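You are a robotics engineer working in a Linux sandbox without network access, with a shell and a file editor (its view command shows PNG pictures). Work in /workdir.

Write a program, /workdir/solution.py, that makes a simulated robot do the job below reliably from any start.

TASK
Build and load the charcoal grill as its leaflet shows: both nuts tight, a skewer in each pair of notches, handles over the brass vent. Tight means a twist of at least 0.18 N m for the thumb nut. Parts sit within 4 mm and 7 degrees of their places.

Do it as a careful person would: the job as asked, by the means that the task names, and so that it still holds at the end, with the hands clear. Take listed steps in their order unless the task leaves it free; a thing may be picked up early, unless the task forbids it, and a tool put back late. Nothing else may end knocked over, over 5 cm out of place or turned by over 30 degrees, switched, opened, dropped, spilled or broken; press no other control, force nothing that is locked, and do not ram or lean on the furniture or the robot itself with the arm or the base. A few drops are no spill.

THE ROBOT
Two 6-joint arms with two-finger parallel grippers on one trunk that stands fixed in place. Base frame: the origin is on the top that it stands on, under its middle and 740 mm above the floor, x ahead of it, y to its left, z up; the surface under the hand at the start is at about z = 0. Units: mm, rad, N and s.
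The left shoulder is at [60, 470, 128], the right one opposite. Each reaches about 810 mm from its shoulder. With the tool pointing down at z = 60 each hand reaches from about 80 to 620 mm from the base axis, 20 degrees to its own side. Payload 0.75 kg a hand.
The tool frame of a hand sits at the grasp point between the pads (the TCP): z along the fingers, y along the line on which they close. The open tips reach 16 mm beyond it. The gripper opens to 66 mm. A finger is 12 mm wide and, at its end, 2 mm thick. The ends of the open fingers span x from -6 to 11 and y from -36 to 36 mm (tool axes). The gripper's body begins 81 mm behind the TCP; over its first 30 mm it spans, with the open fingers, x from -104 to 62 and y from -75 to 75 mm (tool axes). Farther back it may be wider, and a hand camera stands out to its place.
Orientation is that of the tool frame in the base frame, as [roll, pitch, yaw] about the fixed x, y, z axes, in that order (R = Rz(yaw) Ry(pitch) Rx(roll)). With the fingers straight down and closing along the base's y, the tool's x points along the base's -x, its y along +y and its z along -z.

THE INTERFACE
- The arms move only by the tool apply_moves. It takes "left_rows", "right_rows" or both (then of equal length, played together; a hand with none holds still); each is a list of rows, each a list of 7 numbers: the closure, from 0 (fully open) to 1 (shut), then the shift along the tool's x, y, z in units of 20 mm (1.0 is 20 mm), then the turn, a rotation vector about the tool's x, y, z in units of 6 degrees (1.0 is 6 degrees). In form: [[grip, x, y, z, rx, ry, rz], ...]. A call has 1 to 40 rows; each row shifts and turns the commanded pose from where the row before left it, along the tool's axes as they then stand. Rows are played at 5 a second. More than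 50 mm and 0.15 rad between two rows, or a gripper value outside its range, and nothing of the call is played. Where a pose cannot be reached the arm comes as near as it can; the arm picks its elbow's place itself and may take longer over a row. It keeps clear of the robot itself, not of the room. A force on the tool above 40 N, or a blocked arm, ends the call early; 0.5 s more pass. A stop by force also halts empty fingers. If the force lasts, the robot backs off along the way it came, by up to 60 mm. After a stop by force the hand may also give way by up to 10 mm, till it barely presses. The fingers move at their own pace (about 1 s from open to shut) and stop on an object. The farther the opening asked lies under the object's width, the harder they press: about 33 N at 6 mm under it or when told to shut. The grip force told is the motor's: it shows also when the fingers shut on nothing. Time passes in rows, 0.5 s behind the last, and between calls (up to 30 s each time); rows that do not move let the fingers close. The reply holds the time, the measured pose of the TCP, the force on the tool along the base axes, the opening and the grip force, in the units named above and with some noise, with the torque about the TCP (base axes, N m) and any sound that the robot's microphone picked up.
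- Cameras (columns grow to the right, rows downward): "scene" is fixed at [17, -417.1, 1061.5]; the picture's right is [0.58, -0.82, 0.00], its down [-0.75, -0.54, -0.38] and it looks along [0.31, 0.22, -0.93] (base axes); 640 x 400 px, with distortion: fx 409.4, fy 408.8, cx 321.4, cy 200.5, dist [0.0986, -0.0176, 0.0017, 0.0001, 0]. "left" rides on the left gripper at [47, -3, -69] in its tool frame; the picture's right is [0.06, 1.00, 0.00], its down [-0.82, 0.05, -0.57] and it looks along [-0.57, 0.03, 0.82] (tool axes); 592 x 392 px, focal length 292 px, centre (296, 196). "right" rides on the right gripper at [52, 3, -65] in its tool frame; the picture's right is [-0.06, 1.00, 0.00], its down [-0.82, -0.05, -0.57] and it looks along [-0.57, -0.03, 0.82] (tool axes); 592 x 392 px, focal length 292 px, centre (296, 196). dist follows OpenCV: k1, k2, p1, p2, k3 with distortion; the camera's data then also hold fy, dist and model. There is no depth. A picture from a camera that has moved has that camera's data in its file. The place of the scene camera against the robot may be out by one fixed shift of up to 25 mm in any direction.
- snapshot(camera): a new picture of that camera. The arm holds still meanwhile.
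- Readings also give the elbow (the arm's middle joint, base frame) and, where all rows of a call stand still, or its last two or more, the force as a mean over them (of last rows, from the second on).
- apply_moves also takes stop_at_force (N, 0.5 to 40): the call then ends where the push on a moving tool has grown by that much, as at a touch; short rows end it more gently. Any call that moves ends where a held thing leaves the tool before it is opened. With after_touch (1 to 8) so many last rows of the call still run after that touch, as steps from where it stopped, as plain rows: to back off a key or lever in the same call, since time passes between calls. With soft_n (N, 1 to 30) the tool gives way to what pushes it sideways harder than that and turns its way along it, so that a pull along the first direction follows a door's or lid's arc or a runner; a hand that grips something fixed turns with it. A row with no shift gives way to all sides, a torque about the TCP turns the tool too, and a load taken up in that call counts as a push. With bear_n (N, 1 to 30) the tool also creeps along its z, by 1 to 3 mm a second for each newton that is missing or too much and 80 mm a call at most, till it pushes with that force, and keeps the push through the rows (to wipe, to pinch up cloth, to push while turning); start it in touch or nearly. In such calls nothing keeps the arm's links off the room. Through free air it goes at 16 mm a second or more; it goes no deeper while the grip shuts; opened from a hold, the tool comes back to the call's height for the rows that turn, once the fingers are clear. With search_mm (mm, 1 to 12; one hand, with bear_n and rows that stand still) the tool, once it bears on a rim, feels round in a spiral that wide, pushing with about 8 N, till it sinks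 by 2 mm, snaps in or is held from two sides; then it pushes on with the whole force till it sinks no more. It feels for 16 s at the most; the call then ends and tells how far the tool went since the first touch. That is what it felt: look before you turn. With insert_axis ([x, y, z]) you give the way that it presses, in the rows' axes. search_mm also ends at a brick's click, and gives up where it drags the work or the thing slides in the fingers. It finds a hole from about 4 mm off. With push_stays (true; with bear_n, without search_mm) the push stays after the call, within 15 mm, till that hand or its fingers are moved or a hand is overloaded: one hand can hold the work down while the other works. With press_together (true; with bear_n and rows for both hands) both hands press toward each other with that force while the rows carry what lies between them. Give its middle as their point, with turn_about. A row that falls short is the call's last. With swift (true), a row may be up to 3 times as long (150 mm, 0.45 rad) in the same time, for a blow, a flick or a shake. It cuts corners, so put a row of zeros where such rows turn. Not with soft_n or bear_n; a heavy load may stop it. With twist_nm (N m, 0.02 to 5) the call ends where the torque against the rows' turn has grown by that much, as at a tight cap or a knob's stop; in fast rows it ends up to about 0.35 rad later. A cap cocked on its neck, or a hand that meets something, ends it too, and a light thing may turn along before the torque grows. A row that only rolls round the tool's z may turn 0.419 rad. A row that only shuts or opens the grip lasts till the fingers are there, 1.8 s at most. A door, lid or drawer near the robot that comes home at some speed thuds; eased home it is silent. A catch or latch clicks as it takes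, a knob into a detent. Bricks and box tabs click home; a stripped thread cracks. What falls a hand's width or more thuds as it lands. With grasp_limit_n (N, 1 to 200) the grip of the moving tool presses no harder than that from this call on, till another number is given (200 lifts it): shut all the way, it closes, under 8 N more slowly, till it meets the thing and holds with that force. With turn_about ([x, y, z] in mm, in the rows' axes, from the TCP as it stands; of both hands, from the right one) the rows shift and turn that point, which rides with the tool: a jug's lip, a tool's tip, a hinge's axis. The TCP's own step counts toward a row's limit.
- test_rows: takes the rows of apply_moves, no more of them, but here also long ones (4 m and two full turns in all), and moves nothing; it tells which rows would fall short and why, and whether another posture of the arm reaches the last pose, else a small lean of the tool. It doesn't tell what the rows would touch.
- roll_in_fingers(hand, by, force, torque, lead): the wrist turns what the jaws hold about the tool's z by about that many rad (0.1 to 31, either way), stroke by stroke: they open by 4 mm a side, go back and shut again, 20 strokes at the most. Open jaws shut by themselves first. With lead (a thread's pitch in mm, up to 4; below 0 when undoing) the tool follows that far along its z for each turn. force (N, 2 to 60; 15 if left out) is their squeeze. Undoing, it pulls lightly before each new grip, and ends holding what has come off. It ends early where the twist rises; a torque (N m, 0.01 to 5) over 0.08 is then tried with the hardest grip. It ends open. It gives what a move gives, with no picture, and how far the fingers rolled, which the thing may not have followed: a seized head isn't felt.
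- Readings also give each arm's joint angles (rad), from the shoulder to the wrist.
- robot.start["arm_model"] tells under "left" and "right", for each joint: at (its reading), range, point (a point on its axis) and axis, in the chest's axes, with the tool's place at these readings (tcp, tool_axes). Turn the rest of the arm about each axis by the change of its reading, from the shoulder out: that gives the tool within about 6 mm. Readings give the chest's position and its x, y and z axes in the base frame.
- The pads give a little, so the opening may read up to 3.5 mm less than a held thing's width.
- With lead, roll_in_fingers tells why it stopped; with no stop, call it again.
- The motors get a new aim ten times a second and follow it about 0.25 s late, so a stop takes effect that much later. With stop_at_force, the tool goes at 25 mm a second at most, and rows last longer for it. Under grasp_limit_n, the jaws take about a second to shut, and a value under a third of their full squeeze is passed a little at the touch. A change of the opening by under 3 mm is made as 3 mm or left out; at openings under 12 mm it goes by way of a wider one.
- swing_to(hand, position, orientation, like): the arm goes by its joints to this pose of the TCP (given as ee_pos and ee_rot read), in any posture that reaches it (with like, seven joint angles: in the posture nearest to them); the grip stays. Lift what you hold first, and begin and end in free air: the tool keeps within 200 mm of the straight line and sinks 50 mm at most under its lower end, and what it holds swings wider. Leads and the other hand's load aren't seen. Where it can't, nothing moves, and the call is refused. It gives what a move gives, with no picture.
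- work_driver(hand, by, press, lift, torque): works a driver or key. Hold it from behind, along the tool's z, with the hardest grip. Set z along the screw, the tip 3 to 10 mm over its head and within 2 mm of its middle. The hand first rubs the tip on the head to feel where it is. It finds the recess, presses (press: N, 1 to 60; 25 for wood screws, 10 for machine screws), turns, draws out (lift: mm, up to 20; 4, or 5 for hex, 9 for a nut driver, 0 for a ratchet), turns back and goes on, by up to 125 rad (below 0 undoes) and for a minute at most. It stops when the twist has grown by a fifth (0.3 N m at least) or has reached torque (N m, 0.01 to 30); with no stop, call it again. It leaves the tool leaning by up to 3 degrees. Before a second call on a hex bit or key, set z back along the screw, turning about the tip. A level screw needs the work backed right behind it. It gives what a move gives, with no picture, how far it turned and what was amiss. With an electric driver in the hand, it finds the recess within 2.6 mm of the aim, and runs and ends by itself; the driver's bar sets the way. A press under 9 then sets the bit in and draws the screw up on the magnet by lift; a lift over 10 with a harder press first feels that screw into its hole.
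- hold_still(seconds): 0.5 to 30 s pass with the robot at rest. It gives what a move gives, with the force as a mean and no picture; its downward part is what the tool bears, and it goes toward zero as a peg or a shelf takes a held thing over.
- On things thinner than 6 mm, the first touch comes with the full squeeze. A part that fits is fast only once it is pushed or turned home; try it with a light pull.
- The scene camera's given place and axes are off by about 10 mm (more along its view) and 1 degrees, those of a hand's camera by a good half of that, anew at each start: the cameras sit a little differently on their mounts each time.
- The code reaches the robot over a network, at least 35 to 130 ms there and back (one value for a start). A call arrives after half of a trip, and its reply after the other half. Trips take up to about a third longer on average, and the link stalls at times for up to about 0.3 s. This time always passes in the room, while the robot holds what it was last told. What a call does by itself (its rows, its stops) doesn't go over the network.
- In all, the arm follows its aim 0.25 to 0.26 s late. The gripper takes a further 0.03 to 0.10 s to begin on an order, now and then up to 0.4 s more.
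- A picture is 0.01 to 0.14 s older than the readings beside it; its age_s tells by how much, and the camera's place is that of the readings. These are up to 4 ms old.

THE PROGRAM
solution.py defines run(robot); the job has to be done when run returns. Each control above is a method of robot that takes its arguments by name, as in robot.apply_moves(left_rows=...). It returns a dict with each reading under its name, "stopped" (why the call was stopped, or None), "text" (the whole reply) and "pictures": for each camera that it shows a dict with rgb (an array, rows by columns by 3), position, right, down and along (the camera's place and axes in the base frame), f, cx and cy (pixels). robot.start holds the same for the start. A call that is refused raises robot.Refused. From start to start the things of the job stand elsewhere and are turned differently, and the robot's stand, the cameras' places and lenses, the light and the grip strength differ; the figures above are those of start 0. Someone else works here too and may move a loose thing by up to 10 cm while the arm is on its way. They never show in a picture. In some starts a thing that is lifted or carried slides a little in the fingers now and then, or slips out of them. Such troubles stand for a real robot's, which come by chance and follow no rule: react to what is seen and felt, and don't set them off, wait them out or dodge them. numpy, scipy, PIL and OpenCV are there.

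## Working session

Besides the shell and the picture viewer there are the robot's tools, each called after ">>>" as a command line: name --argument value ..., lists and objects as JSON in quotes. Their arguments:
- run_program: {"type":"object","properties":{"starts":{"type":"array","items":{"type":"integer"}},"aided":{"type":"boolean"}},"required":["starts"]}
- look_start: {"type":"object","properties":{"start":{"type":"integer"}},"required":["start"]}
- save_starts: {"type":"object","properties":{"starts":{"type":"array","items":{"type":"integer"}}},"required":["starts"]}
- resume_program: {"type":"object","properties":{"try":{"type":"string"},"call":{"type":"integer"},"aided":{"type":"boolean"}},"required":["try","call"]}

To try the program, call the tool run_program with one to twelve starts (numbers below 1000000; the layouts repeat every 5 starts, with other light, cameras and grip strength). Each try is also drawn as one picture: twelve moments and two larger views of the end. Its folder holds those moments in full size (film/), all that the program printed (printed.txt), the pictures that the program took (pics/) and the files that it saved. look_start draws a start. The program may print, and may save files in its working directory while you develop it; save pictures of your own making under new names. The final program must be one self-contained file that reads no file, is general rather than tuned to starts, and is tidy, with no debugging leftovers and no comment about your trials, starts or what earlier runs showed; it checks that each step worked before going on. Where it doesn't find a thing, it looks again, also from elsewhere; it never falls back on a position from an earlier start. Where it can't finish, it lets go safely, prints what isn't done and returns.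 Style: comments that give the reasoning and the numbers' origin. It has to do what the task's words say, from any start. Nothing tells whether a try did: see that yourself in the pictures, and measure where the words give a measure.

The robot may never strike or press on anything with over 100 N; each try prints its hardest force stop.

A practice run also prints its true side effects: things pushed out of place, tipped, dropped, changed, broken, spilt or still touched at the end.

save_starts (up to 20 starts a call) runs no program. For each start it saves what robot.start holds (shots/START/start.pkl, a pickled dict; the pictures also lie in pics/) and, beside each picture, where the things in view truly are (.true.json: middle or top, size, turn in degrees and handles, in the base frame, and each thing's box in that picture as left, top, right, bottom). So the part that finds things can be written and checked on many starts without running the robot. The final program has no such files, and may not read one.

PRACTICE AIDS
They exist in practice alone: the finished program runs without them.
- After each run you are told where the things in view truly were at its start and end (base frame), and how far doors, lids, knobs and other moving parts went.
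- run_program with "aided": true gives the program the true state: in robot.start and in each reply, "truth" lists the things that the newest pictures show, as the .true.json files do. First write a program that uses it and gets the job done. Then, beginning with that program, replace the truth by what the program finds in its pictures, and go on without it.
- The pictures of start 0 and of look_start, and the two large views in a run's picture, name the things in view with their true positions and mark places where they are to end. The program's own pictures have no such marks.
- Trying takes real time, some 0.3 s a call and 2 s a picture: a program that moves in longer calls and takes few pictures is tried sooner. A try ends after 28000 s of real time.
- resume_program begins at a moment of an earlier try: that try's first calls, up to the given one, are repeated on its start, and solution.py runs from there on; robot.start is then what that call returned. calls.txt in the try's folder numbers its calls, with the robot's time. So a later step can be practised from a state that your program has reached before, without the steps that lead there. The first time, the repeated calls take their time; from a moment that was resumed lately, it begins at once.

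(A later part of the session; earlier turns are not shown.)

```bash
cd /workdir && ls && wc -l src/*.py && cat src/80_job.py
```

```text
dev
pics
runs
shots
solution.py
src
src_bak1
src_bak2
src_bak3
start0
v
  140 src/10_geo.py
   95 src/20_parts.py
   97 src/30_kin.py
  247 src/40_view.py
  191 src/50_find.py
  206 src/60_arm.py
  363 src/70_bench.py
  366 src/80_job.py
 1705 total


# ---------------------------------------------------------------- the job

# The leaflet's steps: each part and its place in the case's frame, whose -y side has the vent.
STEPS = ([("long brick", flat(54.3 * a, 53.3 * b, FLOOR)) for b in (1, -1) for a in (1, -1)]
         + [("short brick", flat(98 * a, 0, FLOOR, np.pi / 2)) for a in (1, -1)]
         + [("grate", flat(0, 0, HEARTH))]
         + [("log", flat(x, 0, HEARTH + 8, np.pi / 2)) for x in (55, -55, 0)]
         + [("clamp", flat((STUD_X - 15.5) * a, 0, CLAMP_TOP - 15, a * np.pi / 2)) for a in (1, -1)]
         + [("nut", flat(STUD_X * a, 0, CLAMP_TOP + THREAD)) for a in (1, -1)]
         + [("rest", flat(0, PIN_Y * b, CLAMP_TOP)) for b in (1, -1)]
         + [("skewer", flat(x, 0, CLAMP_TOP + 3, np.pi / 2)) for x in NOTCHES])

# How a part goes in: the turns in which it looks alike, the height over its seat from which it
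# is led with care, the height down to which it feels its way, how far the aim goes on past the
# seat, how far above the seat the part may stop, and the opening that lets it go.
Fitting = collections.namedtuple("Fitting", "turns entry feel_to press slack opening")
FITTINGS = {
    "long brick": Fitting((0, 180), HEARTH + 4 - FLOOR, None, 1.5, 4, 28),
    "short brick": Fitting((0, 180), HEARTH + 4 - FLOOR, None, 1.5, 4, 28),
    "grate": Fitting((0, 180), 54, None, 1.5, 4, 48),
    "log": Fitting((0, 180), 46, None, -3, 7, 35),  # let go a little early, with the fingers above the ribs
    "clamp": Fitting((0,), 13.5, 5, 1.5, 4, 65),  # it meets its stud 12.7 mm above its seat
    "nut": Fitting(range(0, 360, 30), 4, None, 1.5, 2, 36),
    "rest": Fitting((0, 180), 13, 5, 1.5, 4, 24),  # it meets the clamps' pins 12 mm above its seat
    "skewer": Fitting((0,), 9, None, 0.5, 4, 18),
}

# Where a part is tried when it catches: a sunflower spiral with about 1.2 mm between neighbours,
# since a clamp has 1 mm of play on its stud.
TRIALS = [(0, 0)] + [0.65 * np.sqrt(k + 1) * turn(z=2.4 * k)[:2, 0] for k in range(1, 20)]

Track = collections.namedtuple("Track", "over near lead_in seat finish")


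def tracks(kind, place):
    """For each way round that the part may lie, its poses on the way in, in the case's frame."""
    a, b = np.sign(place[:2, 3])
    found = []
    for angle in FITTINGS[kind].turns:
        seat = place @ turn(z=angle * DEG)
        entry = shift(z=FITTINGS[kind].entry) @ seat
        near, rise, lead_in = shift(z=10) @ entry, shift(z=17), [shift(z=2.5) @ entry]
        if kind == "long brick":
            # It comes down over the hearth and goes sideways to the wall. Two in a row have
            # only 3 mm of play, so it bears lightly on the case's end all the way.
            near, rise = shift(-4 * a, -22 * b) @ entry, shift(z=60)
            lead_in = [shift(2.5 * a, y * b) @ entry for y in (-22, -8, 1)]
            seat = shift(x=1.5 * a) @ seat
        elif kind == "short brick":
            # It comes down askew; turning square then pushes the long bricks out to the walls.
            near, rise = shift(x=-40 * a) @ entry @ turn(z=40 * DEG), shift(z=60)
            lead_in = [shift(x=-40 * a) @ entry, entry]
        elif kind == "clamp":
            rise = shift(-45 * a, 0, 19)  # from there the camera sees the stud beside it
        # A nut is turned by a sixth of a turn, bearing down, so that it bites before it is let go.
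        finish = [seat @ flat(0, 0, -2.5, -by) for by in np.linspace(0.1, 1, 7) if kind == "nut"]
        found.append(Track(rise @ near, near, lead_in, seat, finish))
    return found


class Job(Bench):
    """Builds and loads the grill."""

    def __init__(self, robot):
        super().__init__(robot)
        self.case = None
        self.placed = None  # the part that is in its place but not yet found good

    def find_case(self, views):
        """Takes the case as the frame of the work, turned so that the brass vent is on its -y side."""
        self.case = case = next(b for b in self.loose if b.kind == "case")
        self.loose.remove(case)
        self.built.append(case)
        plate = np.array([(x, -66.5, z) for x in range(-36, 37, 6) for z in (26, 47)])
        for _ in range(4):
            if tints(colours(views, self.scene, case, plate))["brass"].sum() > 8:
                return
            case.T = case.T @ turn(z=np.pi)
            if len(colours(views, self.scene, case, plate)) < 20:
                views = views + self.look_at(self.right, carry(case.T, plate.mean(0)), -case.T[:3, 1])
        raise Trouble("the vent was not seen")

    def grill(self):
        """Case, bricks and clamps as one body, and the rest of the scene."""
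        firm = [b for b in self.built if b.kind in ("case", "long brick", "short brick", "clamp")]
        grill = Body("case", self.case.T)
        grill.shape = Shape([carry(inv(grill.T) @ b.T, solid) for b in firm for solid in b.shape.solids], 4)
        return grill, [b for b in self.scene if b not in firm]

    def grill_has_moved(self, view, place):
        grill, others = self.grill()
        share = refit([view], others, grill, RESTING)
        dbg(' sight', between(self.case.T @ place, grill.T @ place) * [1, 1, 1, 57, 57, 57], support([view], others, grill))
        return (len(view.visible(grill, others)) > 40
                and (share < 0.45 or norm(((grill.T - self.case.T) @ place)[:2, 3]) > 2.5))

    def look_at_grill(self):
        return [view for side in (1, -1)
                for view in self.look_at(self.right, carry(self.case.T, (0, 0, 80)), side * self.case.T[:3, 0])]

    def locate_grill(self, views):
        """Measures the grill anew from two sides: it stands loose and may have been nudged or moved."""
        grill, others = self.grill()
        guesses = []
        for _ in range(3):
            views, grill.T = views + self.look_at_grill(), self.case.T
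            share = refit(views, others, grill, RESTING, guesses)
            dbg(' grill', between(self.case.T, grill.T) * [1, 1, 1, 57, 57, 57], share)
            if share > 0.5:
                change = between(self.case.T, grill.T)
                if norm(change[:2]) + STUD_X * abs(change[5]) < 1.5:
                    change *= 0.4  # so small a change is mostly noise
                move = self.case.T @ step(change) @ inv(self.case.T)
                for body in self.built + [self.placed] * bool(self.placed):
                    body.T = move @ body.T
                return views
            area = np.repeat(self.case.T[:2, 3], 2) + (-270, 270, -270, 270)
            guesses = [T @ turn(z=np.pi * (T[:3, 0] @ self.case.T[:3, 0] < 0))
                       for _, T in Survey(views, [], area).candidates("case", grill.shape, np.eye(4), 4)]
        raise Trouble("the grill is not to be seen")

    def room_to_build(self, body, track, grip):
        """The right arm's least leeway on the track with this grip; far below 0 if the hand would touch something."""
        arm, fitting = self.right, FITTINGS[body.kind]
        poses = [track.near, *track.lead_in, shift(z=max(0, -fitting.press)) @ track.seat]
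        leeway = min(arm.leeway(arm.joints_for(self.case.T @ T @ grip)) for T in poses + track.finish[::3])
        free = leeway > -8 and self.fits(arm, body, self.case.T @ poses[-1], grip, fitting.opening - 4, -1)
        return leeway if free else leeway - 100

    def grips_for(self, body, place):
        """The best grips with which the right hand can build the part in."""
        found, ways_in = [], tracks(body.kind, place)
        for grip in grips(body.kind):
            if grip.awkwardness > min([FAIR] + [best.awkwardness + 1.7 for best in found[:1]]):
                break
            if any(self.room_to_build(body, track, grip.T) > 2 for track in ways_in):
                found.append(grip)
        return found

    def fetch(self, kind, place):
        """Gets a part of this kind into the right hand, if need be by way of a better spot."""
        if kind in self.missing:
            self.search(kind)
        # One that lies on the grill goes first, then the one nearest to the right arm.
        for body in sorted((b for b in self.loose if b.kind == kind),
                           key=lambda b: (b.T[2, 3] < FLOOR - 4, norm(b.T[:2, 3] - (60, -300)))):
            wanted = self.grips_for(body, place)
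            for _ in range(3):
                grip = next(self.ways_to_take(self.right, body, body.T, wanted), None)
                if grip:
                    return self.take(self.right, body, grip)
                plan = self.plan_regrip(body, wanted)
                if not plan:
                    break
                arm, grip, spot = plan
                self.take(arm, body, grip)
                self.put_down(arm, spot)
        raise Trouble(f"no hand gets a grip on the {kind}")

    def put_in(self, place):
        """Leads the part in the right hand into its place and lets go."""
        arm, body = self.right, self.right.held
        fitting, correction = FITTINGS[body.kind], np.eye(4)

        def tool_for(T):
            return self.case.T @ correction @ T @ inv(arm.hold)

        track = max(tracks(body.kind, place), key=lambda t: (min(8, self.room_to_build(body, t, inv(arm.hold))),
                                                             -abs(arm.joints_for(tool_for(t.seat))[5])))
        self.travel(arm, self.raised(arm, tool_for(track.over), 0))
        if self.grill_has_moved(self.measure_hold(arm), place):
            self.locate_grill([])
            self.travel(arm, self.raised(arm, tool_for(track.over), 0))
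        if body.kind == "clamp":
            # Seen from nearly the same posture, the stud shares the arm's remaining error.
            case = Body("case", self.case.T)
            fit([arm.look()], [b for b in self.scene if b is not self.case], {case: np.r_[2, 2, FIXED[2:]]}, slack=FIXED)
            correction = inv(self.case.T) @ case.T
            dbg(' stud', correction[:3, 3] @ place[:3, :3])
        if body.kind == "rest":
            pins = [carry(inv(self.case.T @ place) @ b.T, (x, 15.5, 15))
                    for b in self.built if b.kind == "clamp" for x in (-PIN_Y, PIN_Y)]
            a, b = sorted((pin for pin in pins if abs(pin[1]) < PIN_Y), key=lambda pin: pin[0])
            correction = place @ flat((a + b)[0] / 4, (a + b)[1] / 2, 0, (b - a)[1] / (b - a)[0]) @ inv(place)
            dbg(' pins', a, b)
        arm.glide(tool_for(track.near), learn=True)
        self.measure_hold(arm)
        for T in track.lead_in:
            if "brick" not in body.kind:
                arm.settle(tool_for(T))
            elif arm.glide(tool_for(T), pace=6) > 8:
                raise Trouble(f"the {body.kind} meets something on its way in")
        goal = self.case.T @ correction @ track.seat
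        dbg(' led in', between(goal, body.T))
        self.lower_into(arm, goal, fitting)
        self.placed = body
        if track.finish:
            arm.glide(*map(tool_for, track.finish))
        self.let_go(arm, fitting.opening)
        body.T = goal

    def lower_into(self, arm, goal, fitting):
        """Lowers the held part into its seat; where it catches, lifts it and tries a little aside."""
        above = fitting.entry
        for x, y in TRIALS:
            spot = goal @ shift(x, y)
            if x or y:
                free = shift(z=min(above + 1, fitting.entry) + 2.5) @ spot @ inv(arm.hold)
                arm.glide(shift(z=6) @ arm.tool, shift(z=10) @ free)
                arm.settle(free)
            if fitting.feel_to is None or arm.feel_down(arm.held.T[2, 3] - goal[2, 3] - fitting.feel_to):
                self.lower(arm, spot, fitting.press)
            above = arm.held.T[2, 3] - goal[2, 3]
            dbg(' lowered', round(x, 1), round(y, 1), above, between(goal, arm.held.T), arm.opening)
            if above < fitting.slack:
                # The hand is down, but the part may have stayed behind, sliding in the fingers.
                self.measure_hold(arm)
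                off = between(goal, arm.held.T)
                if off[2] < max(fitting.slack, 4) and norm(off[3:5]) < 8 * DEG:
                    return
        raise Trouble(f"the {arm.held.kind} does not go in")

    def misfit(self, body, place):
        """How far a part has come to rest off its place, in multiples of the 4 mm and 7 degrees allowed."""
        views, spread = [self.right.look()], np.repeat((3, 0.1), 3)
        for _ in range(2):
            views = self.locate_grill(views)
            goal = min((self.case.T @ place @ turn(z=t * DEG) for t in FITTINGS[body.kind].turns),
                       key=lambda T: norm(between(T, body.T)[3:]))
            middle = shift(*body.shape.centre)
            guesses = beside(goal, 6)
            if body.kind == "skewer":
                guesses = [goal @ middle @ turn(x=a * DEG) @ inv(middle) for a in (30, -30, 56, -56, 80, -80)]
            share = refit(views, self.scene, body, spread, guesses)
            off = between(goal @ middle, body.T @ middle)
            dbg(' placed', body.kind, off * [1, 1, 1, 57, 57, 57], share)
            dbgv(views[-3:], self.things, 'placed')
            if body.kind in ("skewer", "log"):
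                off[3] = 0
            if body.kind == "long brick":
                off[0] *= 2  # it has to leave room for its neighbour
            misfit = max(norm(off[:3]) / 4, norm(off[3:]) / (7 * DEG)) if share > 0.5 else np.inf
            if misfit < 0.8:
                break
        return misfit, goal

    def install(self, kind, place):
        """Does one step of the leaflet and checks it."""
        if not self.placed:
            self.fetch(kind, place)
            self.put_in(place)
        body = self.placed
        if kind == "nut":
            misfit, goal = 0 if self.tighten(self.right, body) else np.inf, body.T
        else:
            misfit, goal = self.misfit(body, place)
        self.placed = None
        if misfit == np.inf:
            self.lose(body)
        if misfit > 2 or misfit > 1 and any(self.ways_to_take(self.right, body, body.T, self.grips_for(body, place))):
            raise Trouble(f"the {kind} does not sit in its place")
        if misfit > 1:
            print(f"A {kind} sits a little off its place, where the fingers can't get at it.")
        body.T = goal
        self.loose.remove(body)
        self.built.append(body)

    def tighten(self, arm, nut):
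        """Screws a started nut down till it lies on its clamp and has twice borne the full twist.

        Returns False if the nut is not on its stud.
        """
        borne, spread = 0, np.array([2, 2, 3, 1e-3, 1e-3, 1e-3])
        for _ in range(12):
            views = [arm.look()]
            if refit(views, self.scene, nut, spread) < 0.5:
                nut.T = self.case.T @ shift(np.sign((inv(self.case.T) @ nut.T)[0, 3]) * STUD_X, 0, nut.T[2, 3])
                views = self.locate_grill(views)
                if refit(views, self.scene, nut, spread) < 0.5:
                    return False
            height = nut.T[2, 3] - CLAMP_TOP
            dbg(' nut', (inv(self.case.T) @ nut.T)[:3, 3], height, borne, support(views, self.scene, nut))
            dbgv(views[0], self.things, 'nut')
            if borne > 1 and height < THREAD / 2:
                # The nut drags its clamp round by a few degrees, and with it the pins for the rests.
                clamp = min((b for b in self.built if b.kind == "clamp"), key=lambda b: norm((b.T - nut.T)[:3, 3]))
                before = clamp.T
                refit(self.locate_grill(views), self.scene, clamp, RESTING / 10)
                dbg(' clamp', between(before, clamp.T) * [1, 1, 1, 57, 57, 57])
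                return True
            # The wrist's axis goes through the nut, as upright as the elbow's room allows.
            upright = shift(*nut.T[:3, 3] + (0, 0, 2)) @ DOWN @ shift(z=-16)
            T = self.raised(arm, upright @ turn(z=-arm.joints_for(upright)[5]), 0)
            arm.set_fingers(40)
            self.travel(arm, self.raised(arm, T, 20))
            arm.settle(T)
            if borne or self.run_down(arm, nut):
                arm.spin(-1)
                borne = borne + 1 if arm.twist() else 0
            arm.glide(self.raised(arm, arm.tool @ turn(z=-arm.q[5] / 2), 25))
        raise Trouble("a nut does not get tight")

    @staticmethod
    def run_down(arm, nut):
        """Turns the nut by up to three full strokes of the wrist; True if it begins to resist."""
        start = arm.tool
        for _ in range(3):
            arm.spin(-2.7)
            arm.set_fingers(0)
            resists = arm.spin(2.7, PITCH, twist_nm=0.12)
            dbg('  stroke', arm.q[5], arm.opening, (arm.tool - nut.T)[:3, 3], bool(resists))
            nut.T = shift(z=-PITCH * (arm.q[5] + 2.7) / (2 * np.pi)) @ nut.T
            arm.set_fingers(40)
            # A hand that has crept off the stud's axis would drag the loose case along.
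            if resists or norm((arm.tool - start)[:2, 3]) > 2:
                break
        return bool(resists)

    # ---- coping with trouble

    def recover(self):
        """Gets both hands empty and clear, and finds again what has fallen."""
        for arm in (self.right, self.left):
            arm.wait(1)
            body = arm.held
            if body and not arm.lost_hold and body is not self.placed:
                self.lift_clear(arm)
                self.put_aside(arm)
                continue
            arm.held = None
            arm.set_fingers(min(arm.opening + 12, 66) if arm.closure == 1 else arm.opening)
            self.lift_clear(arm)
            if body and body is not self.placed:
                self.lose(body)

    def attempt(self, action, *arguments):
        """Tries an action till it works, recovering after each trouble; False if it never does."""
        for tried in range(8):
            try:
                if tried:
                    self.recover()
                action(*arguments)
                return True
            except (Trouble, self.right.robot.Refused) as trouble:
                dbg('TROUBLE', trouble, self)
                print(f"Trouble: {trouble}.")
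        return False

    def begin(self):
        self.find_case(self.survey())

    def withdraw(self):
        self.recover()
        self.park(self.right)
        self.park(self.left)


def run(robot):
    job, steps = Job(robot), list(STEPS)
    if job.attempt(job.begin):
        while steps and job.attempt(job.install, *steps[0]):
            steps.pop(0)
    job.attempt(job.withdraw)
    print("Not done: " + ", ".join(kind for kind, _ in steps) if steps else "The grill is built and loaded.")
```

```bash
cd /workdir && cat dev/patch.py && cat dev/devrun.py && cat dev/build.py && cat dev/resume.txt
```

```text
from h import *
class Stop(Exception): pass
def main(job,robot):
  arm=job.right;arm.elbow_room=123
  views=job.locate_grill(job.look_at_grill());rests=[b for b in job.built if b.kind=='rest']
  for b in rests:
      T=b.T;sh=refit(views,job.scene,b,np.array([3,3,1,.01,.01,.05]));sol.dbg('RESULT rest',st6(between(T,b.T)),sh)
  variants=itertools.cycle([(s,d,p) for p in (1,2,0) for d in (3,4.5) for s in (1,-1)])
  def stop(*a): raise Stop
  job.lower_into=stop
  for kind,place in STEPS[16:]:
    pts=[carry(inv(job.case.T@place)@b.T,(x,0,12)) for b in rests for x in NOTCHES]
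    a,b=sorted((p for p in pts if abs(p[1])<20),key=lambda p:p[0])
    place=place@flat(0,(a+b)[1]/2,0,(b-a)[1]/(b-a)[0]);sol.dbg('RESULT notches',a,b)
    job.fetch(kind,place)
    try: job.put_in(place)
    except Stop: pass
    body=arm.held;goal=job.case.T@place;ax=shift(z=10.5);hold0=arm.hold
    grip=[g.T for g in job.grips_for(body,place) if abs(g.T[2,1])<.01][0]
    rolled=lambda r:ax@turn(x=r*DEG)@inv(ax)
    def tr():
        for cam in ('right','scene'):
          robot.snapshot(camera=cam);t=[t for t in robot.truth if 'tuna' in t['name'] and t['centre'][2]>80 and abs(carry(inv(goal),t['centre'])[1])<15]
          if t: return (t[0]['tilt'],*carry(inv(goal),t[0]['centre'])[1:].round(1))
    def near(): return between(goal@ax@shift(x=-54),body.T@ax@shift(x=-54))[1:3]
    def release():
        arm.set_fingers(18,10);arm.held=None
        arm.wait(3);arm.glide(shift(z=20)@arm.tool);v=arm.look();f=tr()
        body.T=goal
        sh=refit([v],job.scene,body,np.array([3,3,1,.3,.01,.05]),[goal@rolled(a) for a in (11,-11,33,-33,56,-56)])
        off=st6(between(goal@ax,body.T@ax));body.T=goal@flat(off[0],off[1],0,off[5]*DEG)
        return f,off[[1,2,3,5]],round(sh,2)
    def regrip(r):
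        body.T=body.T@rolled(r);arm.settle(body.T@grip);arm.set_fingers(0,10);arm.held,arm.hold=body,inv(arm.tool)@body.T
    for k in range(5):
        s,d,p=next(variants);g=goal@rolled(-s*10)
        arm.settle(shift(z=6)@g@inv(arm.hold));arm.settle(shift(z=1)@g@inv(arm.hold))
        a=(tr(),near());r=release()
        sol.dbg('RESULT place',-s*10,a,r)
        if abs(r[1][2])>22: break
        regrip(-s*3.5);a=tr()
        arm.glide(shift(z=-p)@shift(*s*d*goal[:3,1])@arm.tool,pace=1.5)
        b=(tr(),near());r=release()
        sol.dbg('RESULT    wedge',s,d,p,a,b,r)
        if abs(r[1][2])>22 or k==4: break
        regrip(0);arm.glide(shift(z=22)@arm.tool);job.measure_hold(arm)
    job.loose.remove(body);job.built.append(body);job.lift_clear(arm)
"""Development harness: logs, draws and saves the state before each step."""
import sys; sys.path.insert(0,'/workdir/dev')
from h import *
import traceback,copy
import patch
class Tap:
    def __init__(s,robot): s.r=robot;s.start=robot.start;s.Refused=robot.Refused;s.n=0;s.t=0;s.seen=set();s.last=None;s.job=None;s.truth=[];s.told=[]
    def watch(s,o):
        s.truth=[t for t in o.get('truth') or [] if t['name'] in NAMES]
        pickle.dump((s.n,o.get('truth')),open('truth.pkl','ab'))
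        if s.job is None or not s.job.built: return
        for t in s.truth:
            c=np.array(t['centre']);k=NAMES[t['name']]
            d=min([norm(carry(b.T,b.shape.centre)-c) for b in s.job.things if b.kind==k],default=999)
            if d>9 and all(norm(c-p)>4 for p in s.told): s.told.append(c);sol.dbg('TRUTH differs',k,c,'yaw',t['yaw'],'tilt',t.get('tilt'),round(d))
    def __getattr__(s,n):
        f=getattr(s.r,n)
        def g(**kw):
            s.n+=1;o=f(**kw);s.t=o.get('time_s',s.t);s.last=o if n!='snapshot' else s.last
            ex=[l for l in o['text'].split('\n') if not l.startswith(('left','right','chest','time')) and n!='snapshot' and not(l in s.seen and 'so far' in l)]
            s.seen|=set(ex)
            if ex: sol.dbg('!!',n,ex)
            if n=='snapshot' and 'truth' in o: s.watch(o)
            return o
        return g
def setup(robot):
    np.set_printoptions(precision=1,legacy='1.25')
    robot=Tap(robot);f=open('dbg.txt','w');os.makedirs('v',exist_ok=True)
    def dbg(*a):
        if str(a[0])=='LAG': pickle.dump(a[1:],open('lag.pkl','ab'))
        else: print(f'{robot.n}',*a,file=f,flush=True)
    sol.dbg=dbg
    def dbgv(vs,things,tag0):
      for k,v in enumerate(vs if isinstance(vs,list) else [vs]):
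        tag=tag0+(str(k) if isinstance(vs,list) else '')
        cv2.imwrite(f'v/{robot.n:04d}_{tag}.jpg',draw(v,things,1.25)[...,::-1],[cv2.IMWRITE_JPEG_QUALITY,80])
        pickle.dump(dict(T=v.T,q=v.q,err=v.calibration.errors,B=[(b.kind,b.T) for b in things],n=robot.n),open(f'v/{robot.n:04d}_{tag}.pkl','wb'))
    sol.dbgv=dbgv
    return robot
def dump(job,robot,k):
    for a in (job.left,job.right): a.robot=None
    pickle.dump((job,k,robot.n),open(f'state{k}.pkl','wb'))
    for a in (job.left,job.right): a.robot=robot
def restore(robot):
    run,k=open('/workdir/dev/resume.txt').read().split()
    job,k,robot.n=pickle.load(open(f'/workdir/runs/{run}/state{k}.pkl','rb'))
    for a in (job.left,job.right): a.robot=robot
    for a in (job.left,job.right): a.__dict__.setdefault('at_ease',False)
    job.__dict__.setdefault('placed',None)
    for b in job.things: b.shape=SHAPES[b.kind]
    return job,int(str(k).split('_')[0])
def run(robot):
    robot=setup(robot);t0=time.time();cur=[0];log=sol.dbg
    def dbg(*a):
        if str(a[0])=='TROUBLE':
            log(*a[:2]);robot.snapshot(camera='scene');dump(a[2],robot,f'{cur[0]}_{robot.n}')
        else: log(*a)
    sol.dbg=dbg
    try:
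        if hasattr(patch,'fresh'): return patch.fresh(Job(robot),robot)
        if robot.start.get('time_s',1)>0:
            job,k0=restore(robot);robot.job=job
            if hasattr(patch,'main'): return patch.main(job,robot)
            if '_' in open('/workdir/dev/resume.txt').read().split()[1]: job.attempt(job.recover)
        else: job=Job(robot);k0=0;assert job.attempt(job.begin)
        robot.job=job
        for k,(kind,place) in list(enumerate(STEPS))[k0:getattr(patch,'LAST',20)]:
            cur[0]=k;dump(job,robot,k);sol.dbg('== STEP',k,kind,'t',robot.t,'real',round(time.time()-t0),'cpu',round(time.process_time()))
            if not job.attempt(job.install,kind,place): sol.dbg('GAVE UP',k);break
        job.attempt(job.withdraw);robot.snapshot(camera='scene');dump(job,robot,20);sol.dbg('== END t',robot.t,'real',round(time.time()-t0))
    except Exception: sol.dbg(traceback.format_exc())
import glob,os,re
def build(out='/workdir/dev/sol.py'):
    s=''.join(open(f).read() for f in sorted(glob.glob('/workdir/src/[0-9]*.py')))
    if out.endswith('sol.py'): s+='\n\ndef dbg(*a): print(*a)\ndef dbgv(*a): pass\n'
    else: s=re.sub(r'^ *dbgv?\(.*\n','',s,flags=re.M)
    if not os.path.exists(out) or open(out).read()!=s: open(out,'w').write(s)
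if __name__=='__main__':
    import sys; build(*sys.argv[1:])
045_start32 16
```

```bash
cd /workdir && cat src/70_bench.py
```

```text
# ---------------------------------------------------------------- both arms at the table

KIT = ["case", "grate"] + ["long brick", "skewer"] * 4 + ["log"] * 3 + ["short brick", "clamp", "nut", "rest"] * 2
TABLE = np.array([20, 820, -700, 480])  # the area within the arms' reach: x from, to, y from, to
CARRY_HEIGHT = 90  # hands and loads travel above the tallest loose part, a standing brick
ELBOW_ROOM = 112  # from shoulder to wall, what the right arm needs to reach all of the kit

Grip = collections.namedtuple("Grip", "awkwardness T opening")
FAIR = 3  # the greatest awkwardness of a grip that is fit to build with


@functools.lru_cache(maxsize=None)
def grips(kind):
    """Tool poses in the part's frame with their openings, the least awkward first."""
    part, found = PARTS[kind], []
    for yaw, pitch, lean, slide, opening in itertools.product(
            part.turns, (0, 7, -7, 15, -15, 25, -25, 35, -35, 48, -48), range(-part.lean, part.lean + 1, 3),
            {part.slide * k / 2 for k in range(-2, 3)}, part.openings):
        T = (flat(*part.tips, yaw * DEG) @ shift(x=slide) @ DOWN
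             @ turn(y=pitch * DEG) @ turn(x=lean * DEG) @ shift(-2, 0, -16))
        lowest = carry(T, np.vstack(finger_solids(opening)))[:, 2].min()
        # Only a skewer shows in the fingers how far a leaning grip has rolled it.
        makeshift = abs(slide) > 40 or (lean != 0 and kind != "skewer")
        found.append(Grip(abs(pitch) / 15 + abs(lean) / 9 + abs(slide) / 25 + FAIR * makeshift,
                          shift(z=max(0, 2 - lowest)) @ T, opening))
    return sorted(found, key=lambda grip: (grip.awkwardness, -grip.opening))


class Bench:
    """Knows what lies where, and moves the arms between those things."""

    def __init__(self, robot):
        self.right, self.left = Arm(robot, "right"), Arm(robot, "left")
        self.random = np.random.default_rng(0)
        self.loose, self.built = [], []
        self.own_body = [Body("mast", np.eye(4)), *[Body("arm stand", shift(60, y)) for y in (-470, 470)]]
        # Till the room has been measured, it is taken to be cramped.
        self.room = [Body("clutter", shift(z=130)), Body("wall", flat(590, 0)), Body("wall", flat(0, -555, 0, -np.pi / 2))]
        self.right.elbow_room = ELBOW_ROOM - 4

    @property
    def things(self):
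        return self.built + self.loose

    @property
    def scene(self):
        return self.things + [b for b in self.room if b.kind == "leaflet"]

    @property
    def missing(self):
        return list((collections.Counter(KIT) - collections.Counter(b.kind for b in self.things)).elements())

    # ---- finding a way

    def clearance(self, T, opening, load=None, hold=None, load_counts=True):
        """How far a hand at T, and the load that it holds, stay from everything else."""
        others = [b for b in self.things + self.room + self.own_body if b is not load]
        movers = [(hand_shape(round(opening)), T)] + ([(load.shape, T @ hold)] if load and load_counts else [])
        return min(gap(shape, at, body) for shape, at in movers for body in others)

    def lowest(self, arm, T):
        points = carry(T, hand_shape(round(arm.opening)).corners)
        if arm.held:
            points = np.vstack([points, carry(T @ arm.hold, arm.held.shape.corners)])
        return points[:, 2].min()

    def raised(self, arm, T, by):
        """The tool pose so far above T, leaning about the fingertips where the arm needs that."""
        radial = unit((T - arm.calibration.shoulder)[:2, 3])
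        tips = shift(*carry(T, (0, 0, 16)))
        options = []
        for lean in np.array([0, -3, 3, -6, 6, -10, 10, -15, 15]) * DEG:
            options.append(shift(z=by) @ tips @ turn(-lean * radial[1], lean * radial[0]) @ inv(tips) @ T)
            if arm.reaches(options[-1]):
                return options[-1]
        return max(options, key=lambda P: arm.leeway(arm.joints_for(P)))

    def detours(self, arm, goal, tries):
        """Yields postures to go by: the goal itself, then ever higher above both ends, then any nearby."""
        yield goal
        for by, q in itertools.product((25, 60, 110), (arm.q, goal)):
            yield arm.joints_for(self.raised(arm, arm.calibration.tool(q), by))
        for _ in range(tries):
            bend = self.random.normal((0, 0, -0.1, 0, 0, 0), (0.15, 0.25, 0.2, 0.15, 0.2, 0.5))
            bend[2] -= 1.3 * bend[1]  # the elbow opens as the shoulder goes forward, which keeps the height
            yield arm.q + (goal - arm.q) * np.clip(self.random.uniform(-0.3, 1.3), 0, 1) + bend

    def route(self, arm, goal, tries=800):
        """Postures that lead to the goal posture clear of everything, or None."""
        def room_at(q):
            T = arm.calibration.tool(q)
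            return self.clearance(T, arm.opening, arm.held, arm.hold), self.lowest(arm, T), arm.leeway(q)

        def passable(a, b):
            way = np.linspace(b, a, int(np.abs((b - a) * (20, 20, 20, 10, 10, 5)).max()) + 2, endpoint=False)
            return all((room_at(q) >= needed).all() for q in way)

        needed = np.min([(15, CARRY_HEIGHT, 0), room_at(arm.q), room_at(goal)], axis=0) - 3
        # Paths grow from both ends till one posture is reached from both.
        trees = [[arm.q]], [[goal]]
        for via in self.detours(arm, goal, tries):
            joined = []
            for tree in trees:
                nearest = sorted(tree, key=lambda path: norm((path[-1] - via)[:5]))[:4]
                for path in sorted(nearest, key=len):
                    if passable(path[-1], via):
                        tree.append(path + [via])
                        joined.append(path)
                        break
            if len(joined) == 2:
                return joined[0][1:] + [via] * (via is not goal) + joined[1][::-1]
        return None

    @staticmethod
    def rest_posture(arm):
        return arm.joints_for(shift(380, 380 * arm.outward, 220) @ DOWN)

    def go(self, arm, goal):
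        postures = self.route(arm, goal)
        if postures is None:
            raise Trouble(f"the {arm.side} arm finds no free way")
        arm.swing(postures)

    def travel(self, arm, T):
        self.park(self.left if arm is self.right else self.right)
        self.go(arm, arm.joints_for(T))
        arm.reset_aim()

    def park(self, arm):
        if np.abs(arm.q - self.rest_posture(arm)).max() > 0.2:
            self.go(arm, self.rest_posture(arm))

    # ---- looking

    def look_at(self, arm, point, side=None):
        """A picture of the point from some free viewpoint, toward `side` of it if given; or no picture."""
        self.park(self.left if arm is self.right else self.right)
        if arm.closure and not arm.held:
            arm.set_fingers(66)
        for _ in range(3000):
            yaw, pitch, roll, distance = self.random.uniform((-np.pi, -0.6, -0.3, 220), (np.pi, 0.5, 0.3, 340))
            eye = arm.calibration.mount[:3, 3] + distance * np.array([-0.3, 0, 0.95])
            T = flat(*point, yaw) @ turn(y=pitch) @ DOWN @ turn(x=roll) @ shift(*-eye)
            q = arm.joints_for(T)
            if (arm.leeway(q) > 0 and T[1, 3] < 340 and self.lowest(arm, T) > 140
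                    and (side is None or unit(carry(T, arm.calibration.mount[:3, 3]) - point) @ side > 0.3)
                    and self.clearance(T, arm.opening, arm.held, arm.hold) > 12):
                postures = self.route(arm, q, 4)
                if postures:
                    arm.swing(postures)
                    return [arm.look()]
        return []

    def nearest_arm(self, point):
        return self.left if point[1] > 40 else self.right

    def sweep(self, every=1):
        """Pictures of the whole table, each arm covering its side."""
        targets = ([(self.right, x, y) for y in (-480, -400, -280, -160, -60, 30) for x in (230, 340, 470)]
                   + [(self.left, x, y) for y in (270, 170, 70, -60) for x in (200, 350, 480)])
        return [view for arm, x, y in targets[self.random.integers(every)::every]
                for view in self.look_at(arm, (x, y, 20))]

    def survey(self):
        """Looks the table over from many postures, which also calibrates arms and cameras."""
        views, calibrations = self.sweep(), [self.right.calibration, self.left.calibration]
        calibrate_by_features(views, calibrations)
        table = Survey(views, [], TABLE)
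        leaflet, walls = table.leaflet(), table.walls()
        self.room[1:] = leaflet + walls
        # The sill is judged only from the table's edge: keep 12 mm more from it, as far as the job allows.
        room = -carry(inv(walls[1].T) @ self.right.calibration.shoulder, self.right.calibration.errors[6:9])[0]
        self.right.elbow_room = np.clip(ELBOW_ROOM, room - 12, room)
        for more in (True, True, False):
            self.adopt(views, discover(views, self.loose + leaflet + walls + self.own_body, self.missing, TABLE))
            if not (self.missing and more):
                break
            views += self.sweep(2)
        for _ in range(2):
            fit(views, self.scene, {b: ROUGHLY if b.kind == "skewer" else RESTING for b in self.loose},
                calibrations=calibrations)
        self.room = leaflet + walls
        dbg('survey', len(views), 'elbow room', self.right.elbow_room, self.missing, [(b.kind, b.T[:3, 3].round(), round(yaw_of(b.T) / DEG), round(float(support(views, self.scene, b)[0]), 2) if b in self.loose else 0) for b in self.loose + self.room])
        return views

    def adopt(self, views, found):
        """Adds parts that have been found to the loose ones."""
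        self.loose += found
        for body in found:
            body.T = flat(*body.T[:2, 3], body.T[2, 3] * (body.kind == "skewer"), yaw_of(body.T))
            if body.kind == "clamp":
                # Its outline is the same both ways round; the dark hole tells them apart.
                here, opposite = (colours(views, self.scene, body, [(0, y, 15)]) for y in (-15.5, 15.5))
                if len(here) and len(opposite) and here.mean() > opposite.mean():
                    body.T = body.T @ turn(z=np.pi)
            dbg('found', body.kind, body.T[:3, 3], yaw_of(body.T) / DEG) if len(found) < 5 else 0

    def gone(self, views, body):
        """Whether the views show plainly that a part no longer lies where it is believed to."""
        views = [v for v in views if norm((v.T - body.T)[:2, 3]) < 220]
        others = [b for b in self.scene if b is not body]
        share, count = support(views, others, body)
        return count > 60 and share < 0.3 and refit(views, others, Body(body.kind, body.T), RESTING / 10) < 0.6

    def search(self, kind, near=None):
        """Looks for a part, round the point where it was last and then all over, and for whatever else has moved."""
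        views = []
        for radius in (None, None) if near is None else (60, 150, None):
            if radius:
                for angle in self.random.uniform(0, 2) + np.arange(4) * np.pi / 2:
                    point = np.clip(near + radius * turn(z=angle)[:3, 0], (140, -500, 20), (520, 330, 20))
                    views += self.look_at(self.nearest_arm(near), point)
                area = np.repeat(near[:2], 2) + (radius + 100 + SHAPES[kind].radius) * np.array([-1, 1, -1, 1])
            else:
                views, area = views + self.sweep(2), TABLE
            self.loose = [b for b in self.loose if not self.gone(views, b)]
            dbg('searching', self.missing, near)
            self.adopt(views, discover(views, self.things + self.room + self.own_body, self.missing, area))
            dbgv(views[-4:], self.things, 'search')
            if kind not in self.missing:
                return

    def lose(self, body):
        self.loose.remove(body)
        self.search(body.kind, body.T[:3, 3])

    def check(self, arm, body):
        """Measures a part anew from where the hand is, and makes sure that nothing near it has been moved."""
        views, before = [arm.look()], body.T
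        if refit(views, self.scene, body, RESTING, beside(before, 6)) < 0.5:
            body.T, moved = before, [body]
        else:
            moved = [b for b in self.loose if self.gone(views, b)]
        dbg(' check', body.kind, between(before, body.T), [(b.kind, *np.round(support(views, self.scene, b), 2).tolist()) for b in self.loose if norm((b.T - body.T)[:3, 3]) < 150])
        dbgv(views[0], self.things, 'check')
        if moved:
            self.lose(moved[0])
            raise Trouble(f"a {moved[0].kind} was not where it had been")

    def lift_clear(self, arm):
        """Raises the hand and its load straight up to where they may travel."""
        T = arm.tool
        above = {by: self.raised(arm, T, by) for by in range(max(0, int(CARRY_HEIGHT - self.lowest(arm, T))), 140, 5)}
        by = max((by for by in above if arm.reaches(above[by], -2)), default=0,
                 key=lambda by: min(12, self.clearance(above[by], arm.opening, arm.held, arm.hold)))
        if by or not arm.reaches(T, -4):
            arm.glide(self.raised(arm, T, by / 2), self.raised(arm, T, by), pace=15)

    # ---- taking and putting down

    def fits(self, arm, body, at, grip, opening, margin):
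        """Whether the hand can come down on, and rise from, the part if that lies `at`."""
        T, rise = at @ grip, max(CARRY_HEIGHT - at[2, 3], 35)
        poses = itertools.chain([T, shift(z=10) @ T], (self.raised(arm, T, by) for by in (rise / 2, rise)))
        return all(arm.reaches(P) and self.clearance(P, opening, body, load_counts=False) > margin for P in poses)

    def ways_to_take(self, arm, body, at, options, margins=(4, 1.5)):
        """Yields those of the grips that the arm has on the part: fair ones first, and roomy ones."""
        for makeshift, margin, grip in itertools.product((False, True), margins, options):
            if makeshift == (grip.awkwardness > FAIR) and self.fits(arm, body, at, grip.T, grip.opening, margin):
                yield grip

    def take(self, arm, body, grip):
        """Picks the part up, looking at it twice more on the way down."""
        part = PARTS[body.kind]
        dbg(' grip', arm.side, grip.opening, (np.arcsin(grip.T[2, :2]) / DEG).round(), carry(grip.T, (2, 0, 16)).round())
        T = body.T @ grip.T
        self.travel(arm, self.raised(arm, T, max(35, CARRY_HEIGHT + 10 - carry(T, (0, 0, 16))[2])))
        arm.set_fingers(grip.opening, part.squeeze)
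        self.check(arm, body)
        arm.settle(shift(z=body.shape.high[2] - part.tips[2] + 4) @ body.T @ grip.T, 1.5)
        self.check(arm, body)
        arm.settle(body.T @ grip.T, 1.0)
        arm.set_fingers(0, part.squeeze)
        dbg(' gripped', body.kind, arm.opening)
        if not -5 < arm.opening - part.width < 3.5:
            arm.set_fingers(grip.opening)
            raise Trouble(f"the fingers missed the {body.kind}")
        # Shutting centres the part between the fingers and squares it to them.
        tips = shift(*carry(grip.T, (2, 0, 11)))
        hold = inv(arm.tool) @ body.T @ tips
        across = hold[:3, :3] @ unit(grip.T[:3, 1] * (1, 1, 0.5))
        hold = pose(hold[:3, 3] * (1, 0, 1), turn(*np.cross(across, (0, 1, 0)))[:3, :3] @ hold[:3, :3]) @ inv(tips)
        arm.held, arm.hold, arm.origin = body, hold, body.T
        self.lift_clear(arm)
        self.measure_hold(arm)

    def measure_hold(self, arm):
        """Looks how the part lies in the fingers, between which it may slide and swivel."""
        view, body = arm.look(), arm.held
        roll = {"skewer": 0.1, "clamp": 0.04}.get(body.kind, 0.015)  # these two are held by thin edges
        spread = np.abs(arm.hold[:3, :3].T) @ np.array([[3, 0.7, 3], [roll, 0.06, 0.015]]).T
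        slid = [arm.tool @ shift(x, 0, z) @ turn(y=swivel) @ arm.hold
                for x, z, swivel in ((0, 6, 0), (0, 12, 0), (0, 0, 0.2), (0, 0, -0.2), (7, 0, 0), (-7, 0, 0))]
        share = refit([view], self.scene, body, spread.T.ravel(), slid)
        if norm((body.T - arm.tool @ arm.hold)[:3, 3]) > 2:
            # Only its ends tell how far it has slid along the fingers, and they are easily mistaken.
            along = [shift(*x * arm.tool[:3, 0]) @ body.T for x in (3, -3, 6, -6, 10, -10)]
            share = refit([view], self.scene, body, spread.T.ravel(), along)
        dbg(' hold', body.kind, between(arm.tool @ arm.hold, body.T) * [1, 1, 1, 57, 57, 57], round(float(share), 2), arm.opening)
        dbgv(view, self.things, 'hold')
        if share < 0.4:
            raise Trouble(f"the {body.kind} does not lie right in the fingers")
        arm.hold = inv(arm.tool) @ body.T
        return view

    @staticmethod
    def lower(arm, goal, press):
        """Lowers the held part onto its goal; returns how far above the goal it has stopped."""
        left = arm.held.T[2, 3] - goal[2, 3]
        while True:
            aim = max(left - 12, -press)
            arm.glide(shift(z=aim) @ goal @ inv(arm.hold), pace=5)
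            before, left = left, arm.held.T[2, 3] - goal[2, 3]
            if aim == -press or left > before - 6:
                return left

    def let_go(self, arm, opening):
        arm.set_fingers(opening, PARTS[arm.held.kind].squeeze)
        arm.held = None
        self.lift_clear(arm)

    def free_spots(self, body):
        """Yields poses for the part on the open table between the arms, the handiest first."""
        points = sorted(itertools.product(range(120, 400, 20), range(-60, 141, 20)),
                        key=lambda p: np.hypot(p[0] - 60, 470 + abs(p[1])) + 0.5 * max(0, 200 - p[0]))
        for (x, y), yaw, flip in itertools.product(points, (0, 30, -30, 60, -60, 90), (0, 1)):
            spot = flat(x, y, 0, yaw * DEG + np.pi * (flip + (body.T[0, 0] < 0)))
            if all(gap(body.shape, spot, b) > 20 for b in self.scene + self.own_body if b is not body):
                yield spot

    def plan_regrip(self, body, wanted):
        """An arm, a grip and a spot for bringing the part to where the right hand has a wanted grip on it."""
        ways = sorted(((arm, grip) for arm in (self.left, self.right)
                       for grip in itertools.islice(self.ways_to_take(arm, body, body.T, grips(body.kind)), 3)),
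                      key=lambda way: way[1].awkwardness)
        for allowance, (arm, grip) in itertools.product((0.5, FAIR), ways):
            options = [g for g in wanted if g.awkwardness <= wanted[0].awkwardness + allowance]
            for spot in itertools.islice(self.free_spots(body), 300):
                if (self.fits(arm, body, spot, grip.T, PARTS[body.kind].width + 10, 8)
                        and next(self.ways_to_take(self.right, body, spot, options, [8]), None)):
                    return arm, grip, spot
        return None

    def put_aside(self, arm):
        """Lays the held part on a free spot, or back where it came from."""
        body, grip = arm.held, inv(arm.hold)
        spots = [] if body.kind == "skewer" else self.free_spots(body)  # food goes back on its tray
        self.put_down(arm, next((s for s in spots if self.fits(arm, body, s, grip, arm.opening + 10, 8)), arm.origin))

    def put_down(self, arm, spot):
        body = arm.held
        dbg(' spot', spot[:2, 3], round(yaw_of(spot) / DEG))
        self.travel(arm, self.raised(arm, spot @ inv(arm.hold), CARRY_HEIGHT))
        with contextlib.suppress(Trouble):  # it has to go down however it lies
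            self.measure_hold(arm)
        T = spot @ inv(arm.hold)
        arm.glide(self.raised(arm, T, CARRY_HEIGHT / 2), shift(z=6) @ T, pace=15, learn=True)
        self.lower(arm, spot, 2)
        self.let_go(arm, PARTS[body.kind].width + 10)
        body.T = flat(*body.T[:2, 3], spot[2, 3], yaw_of(body.T))
```

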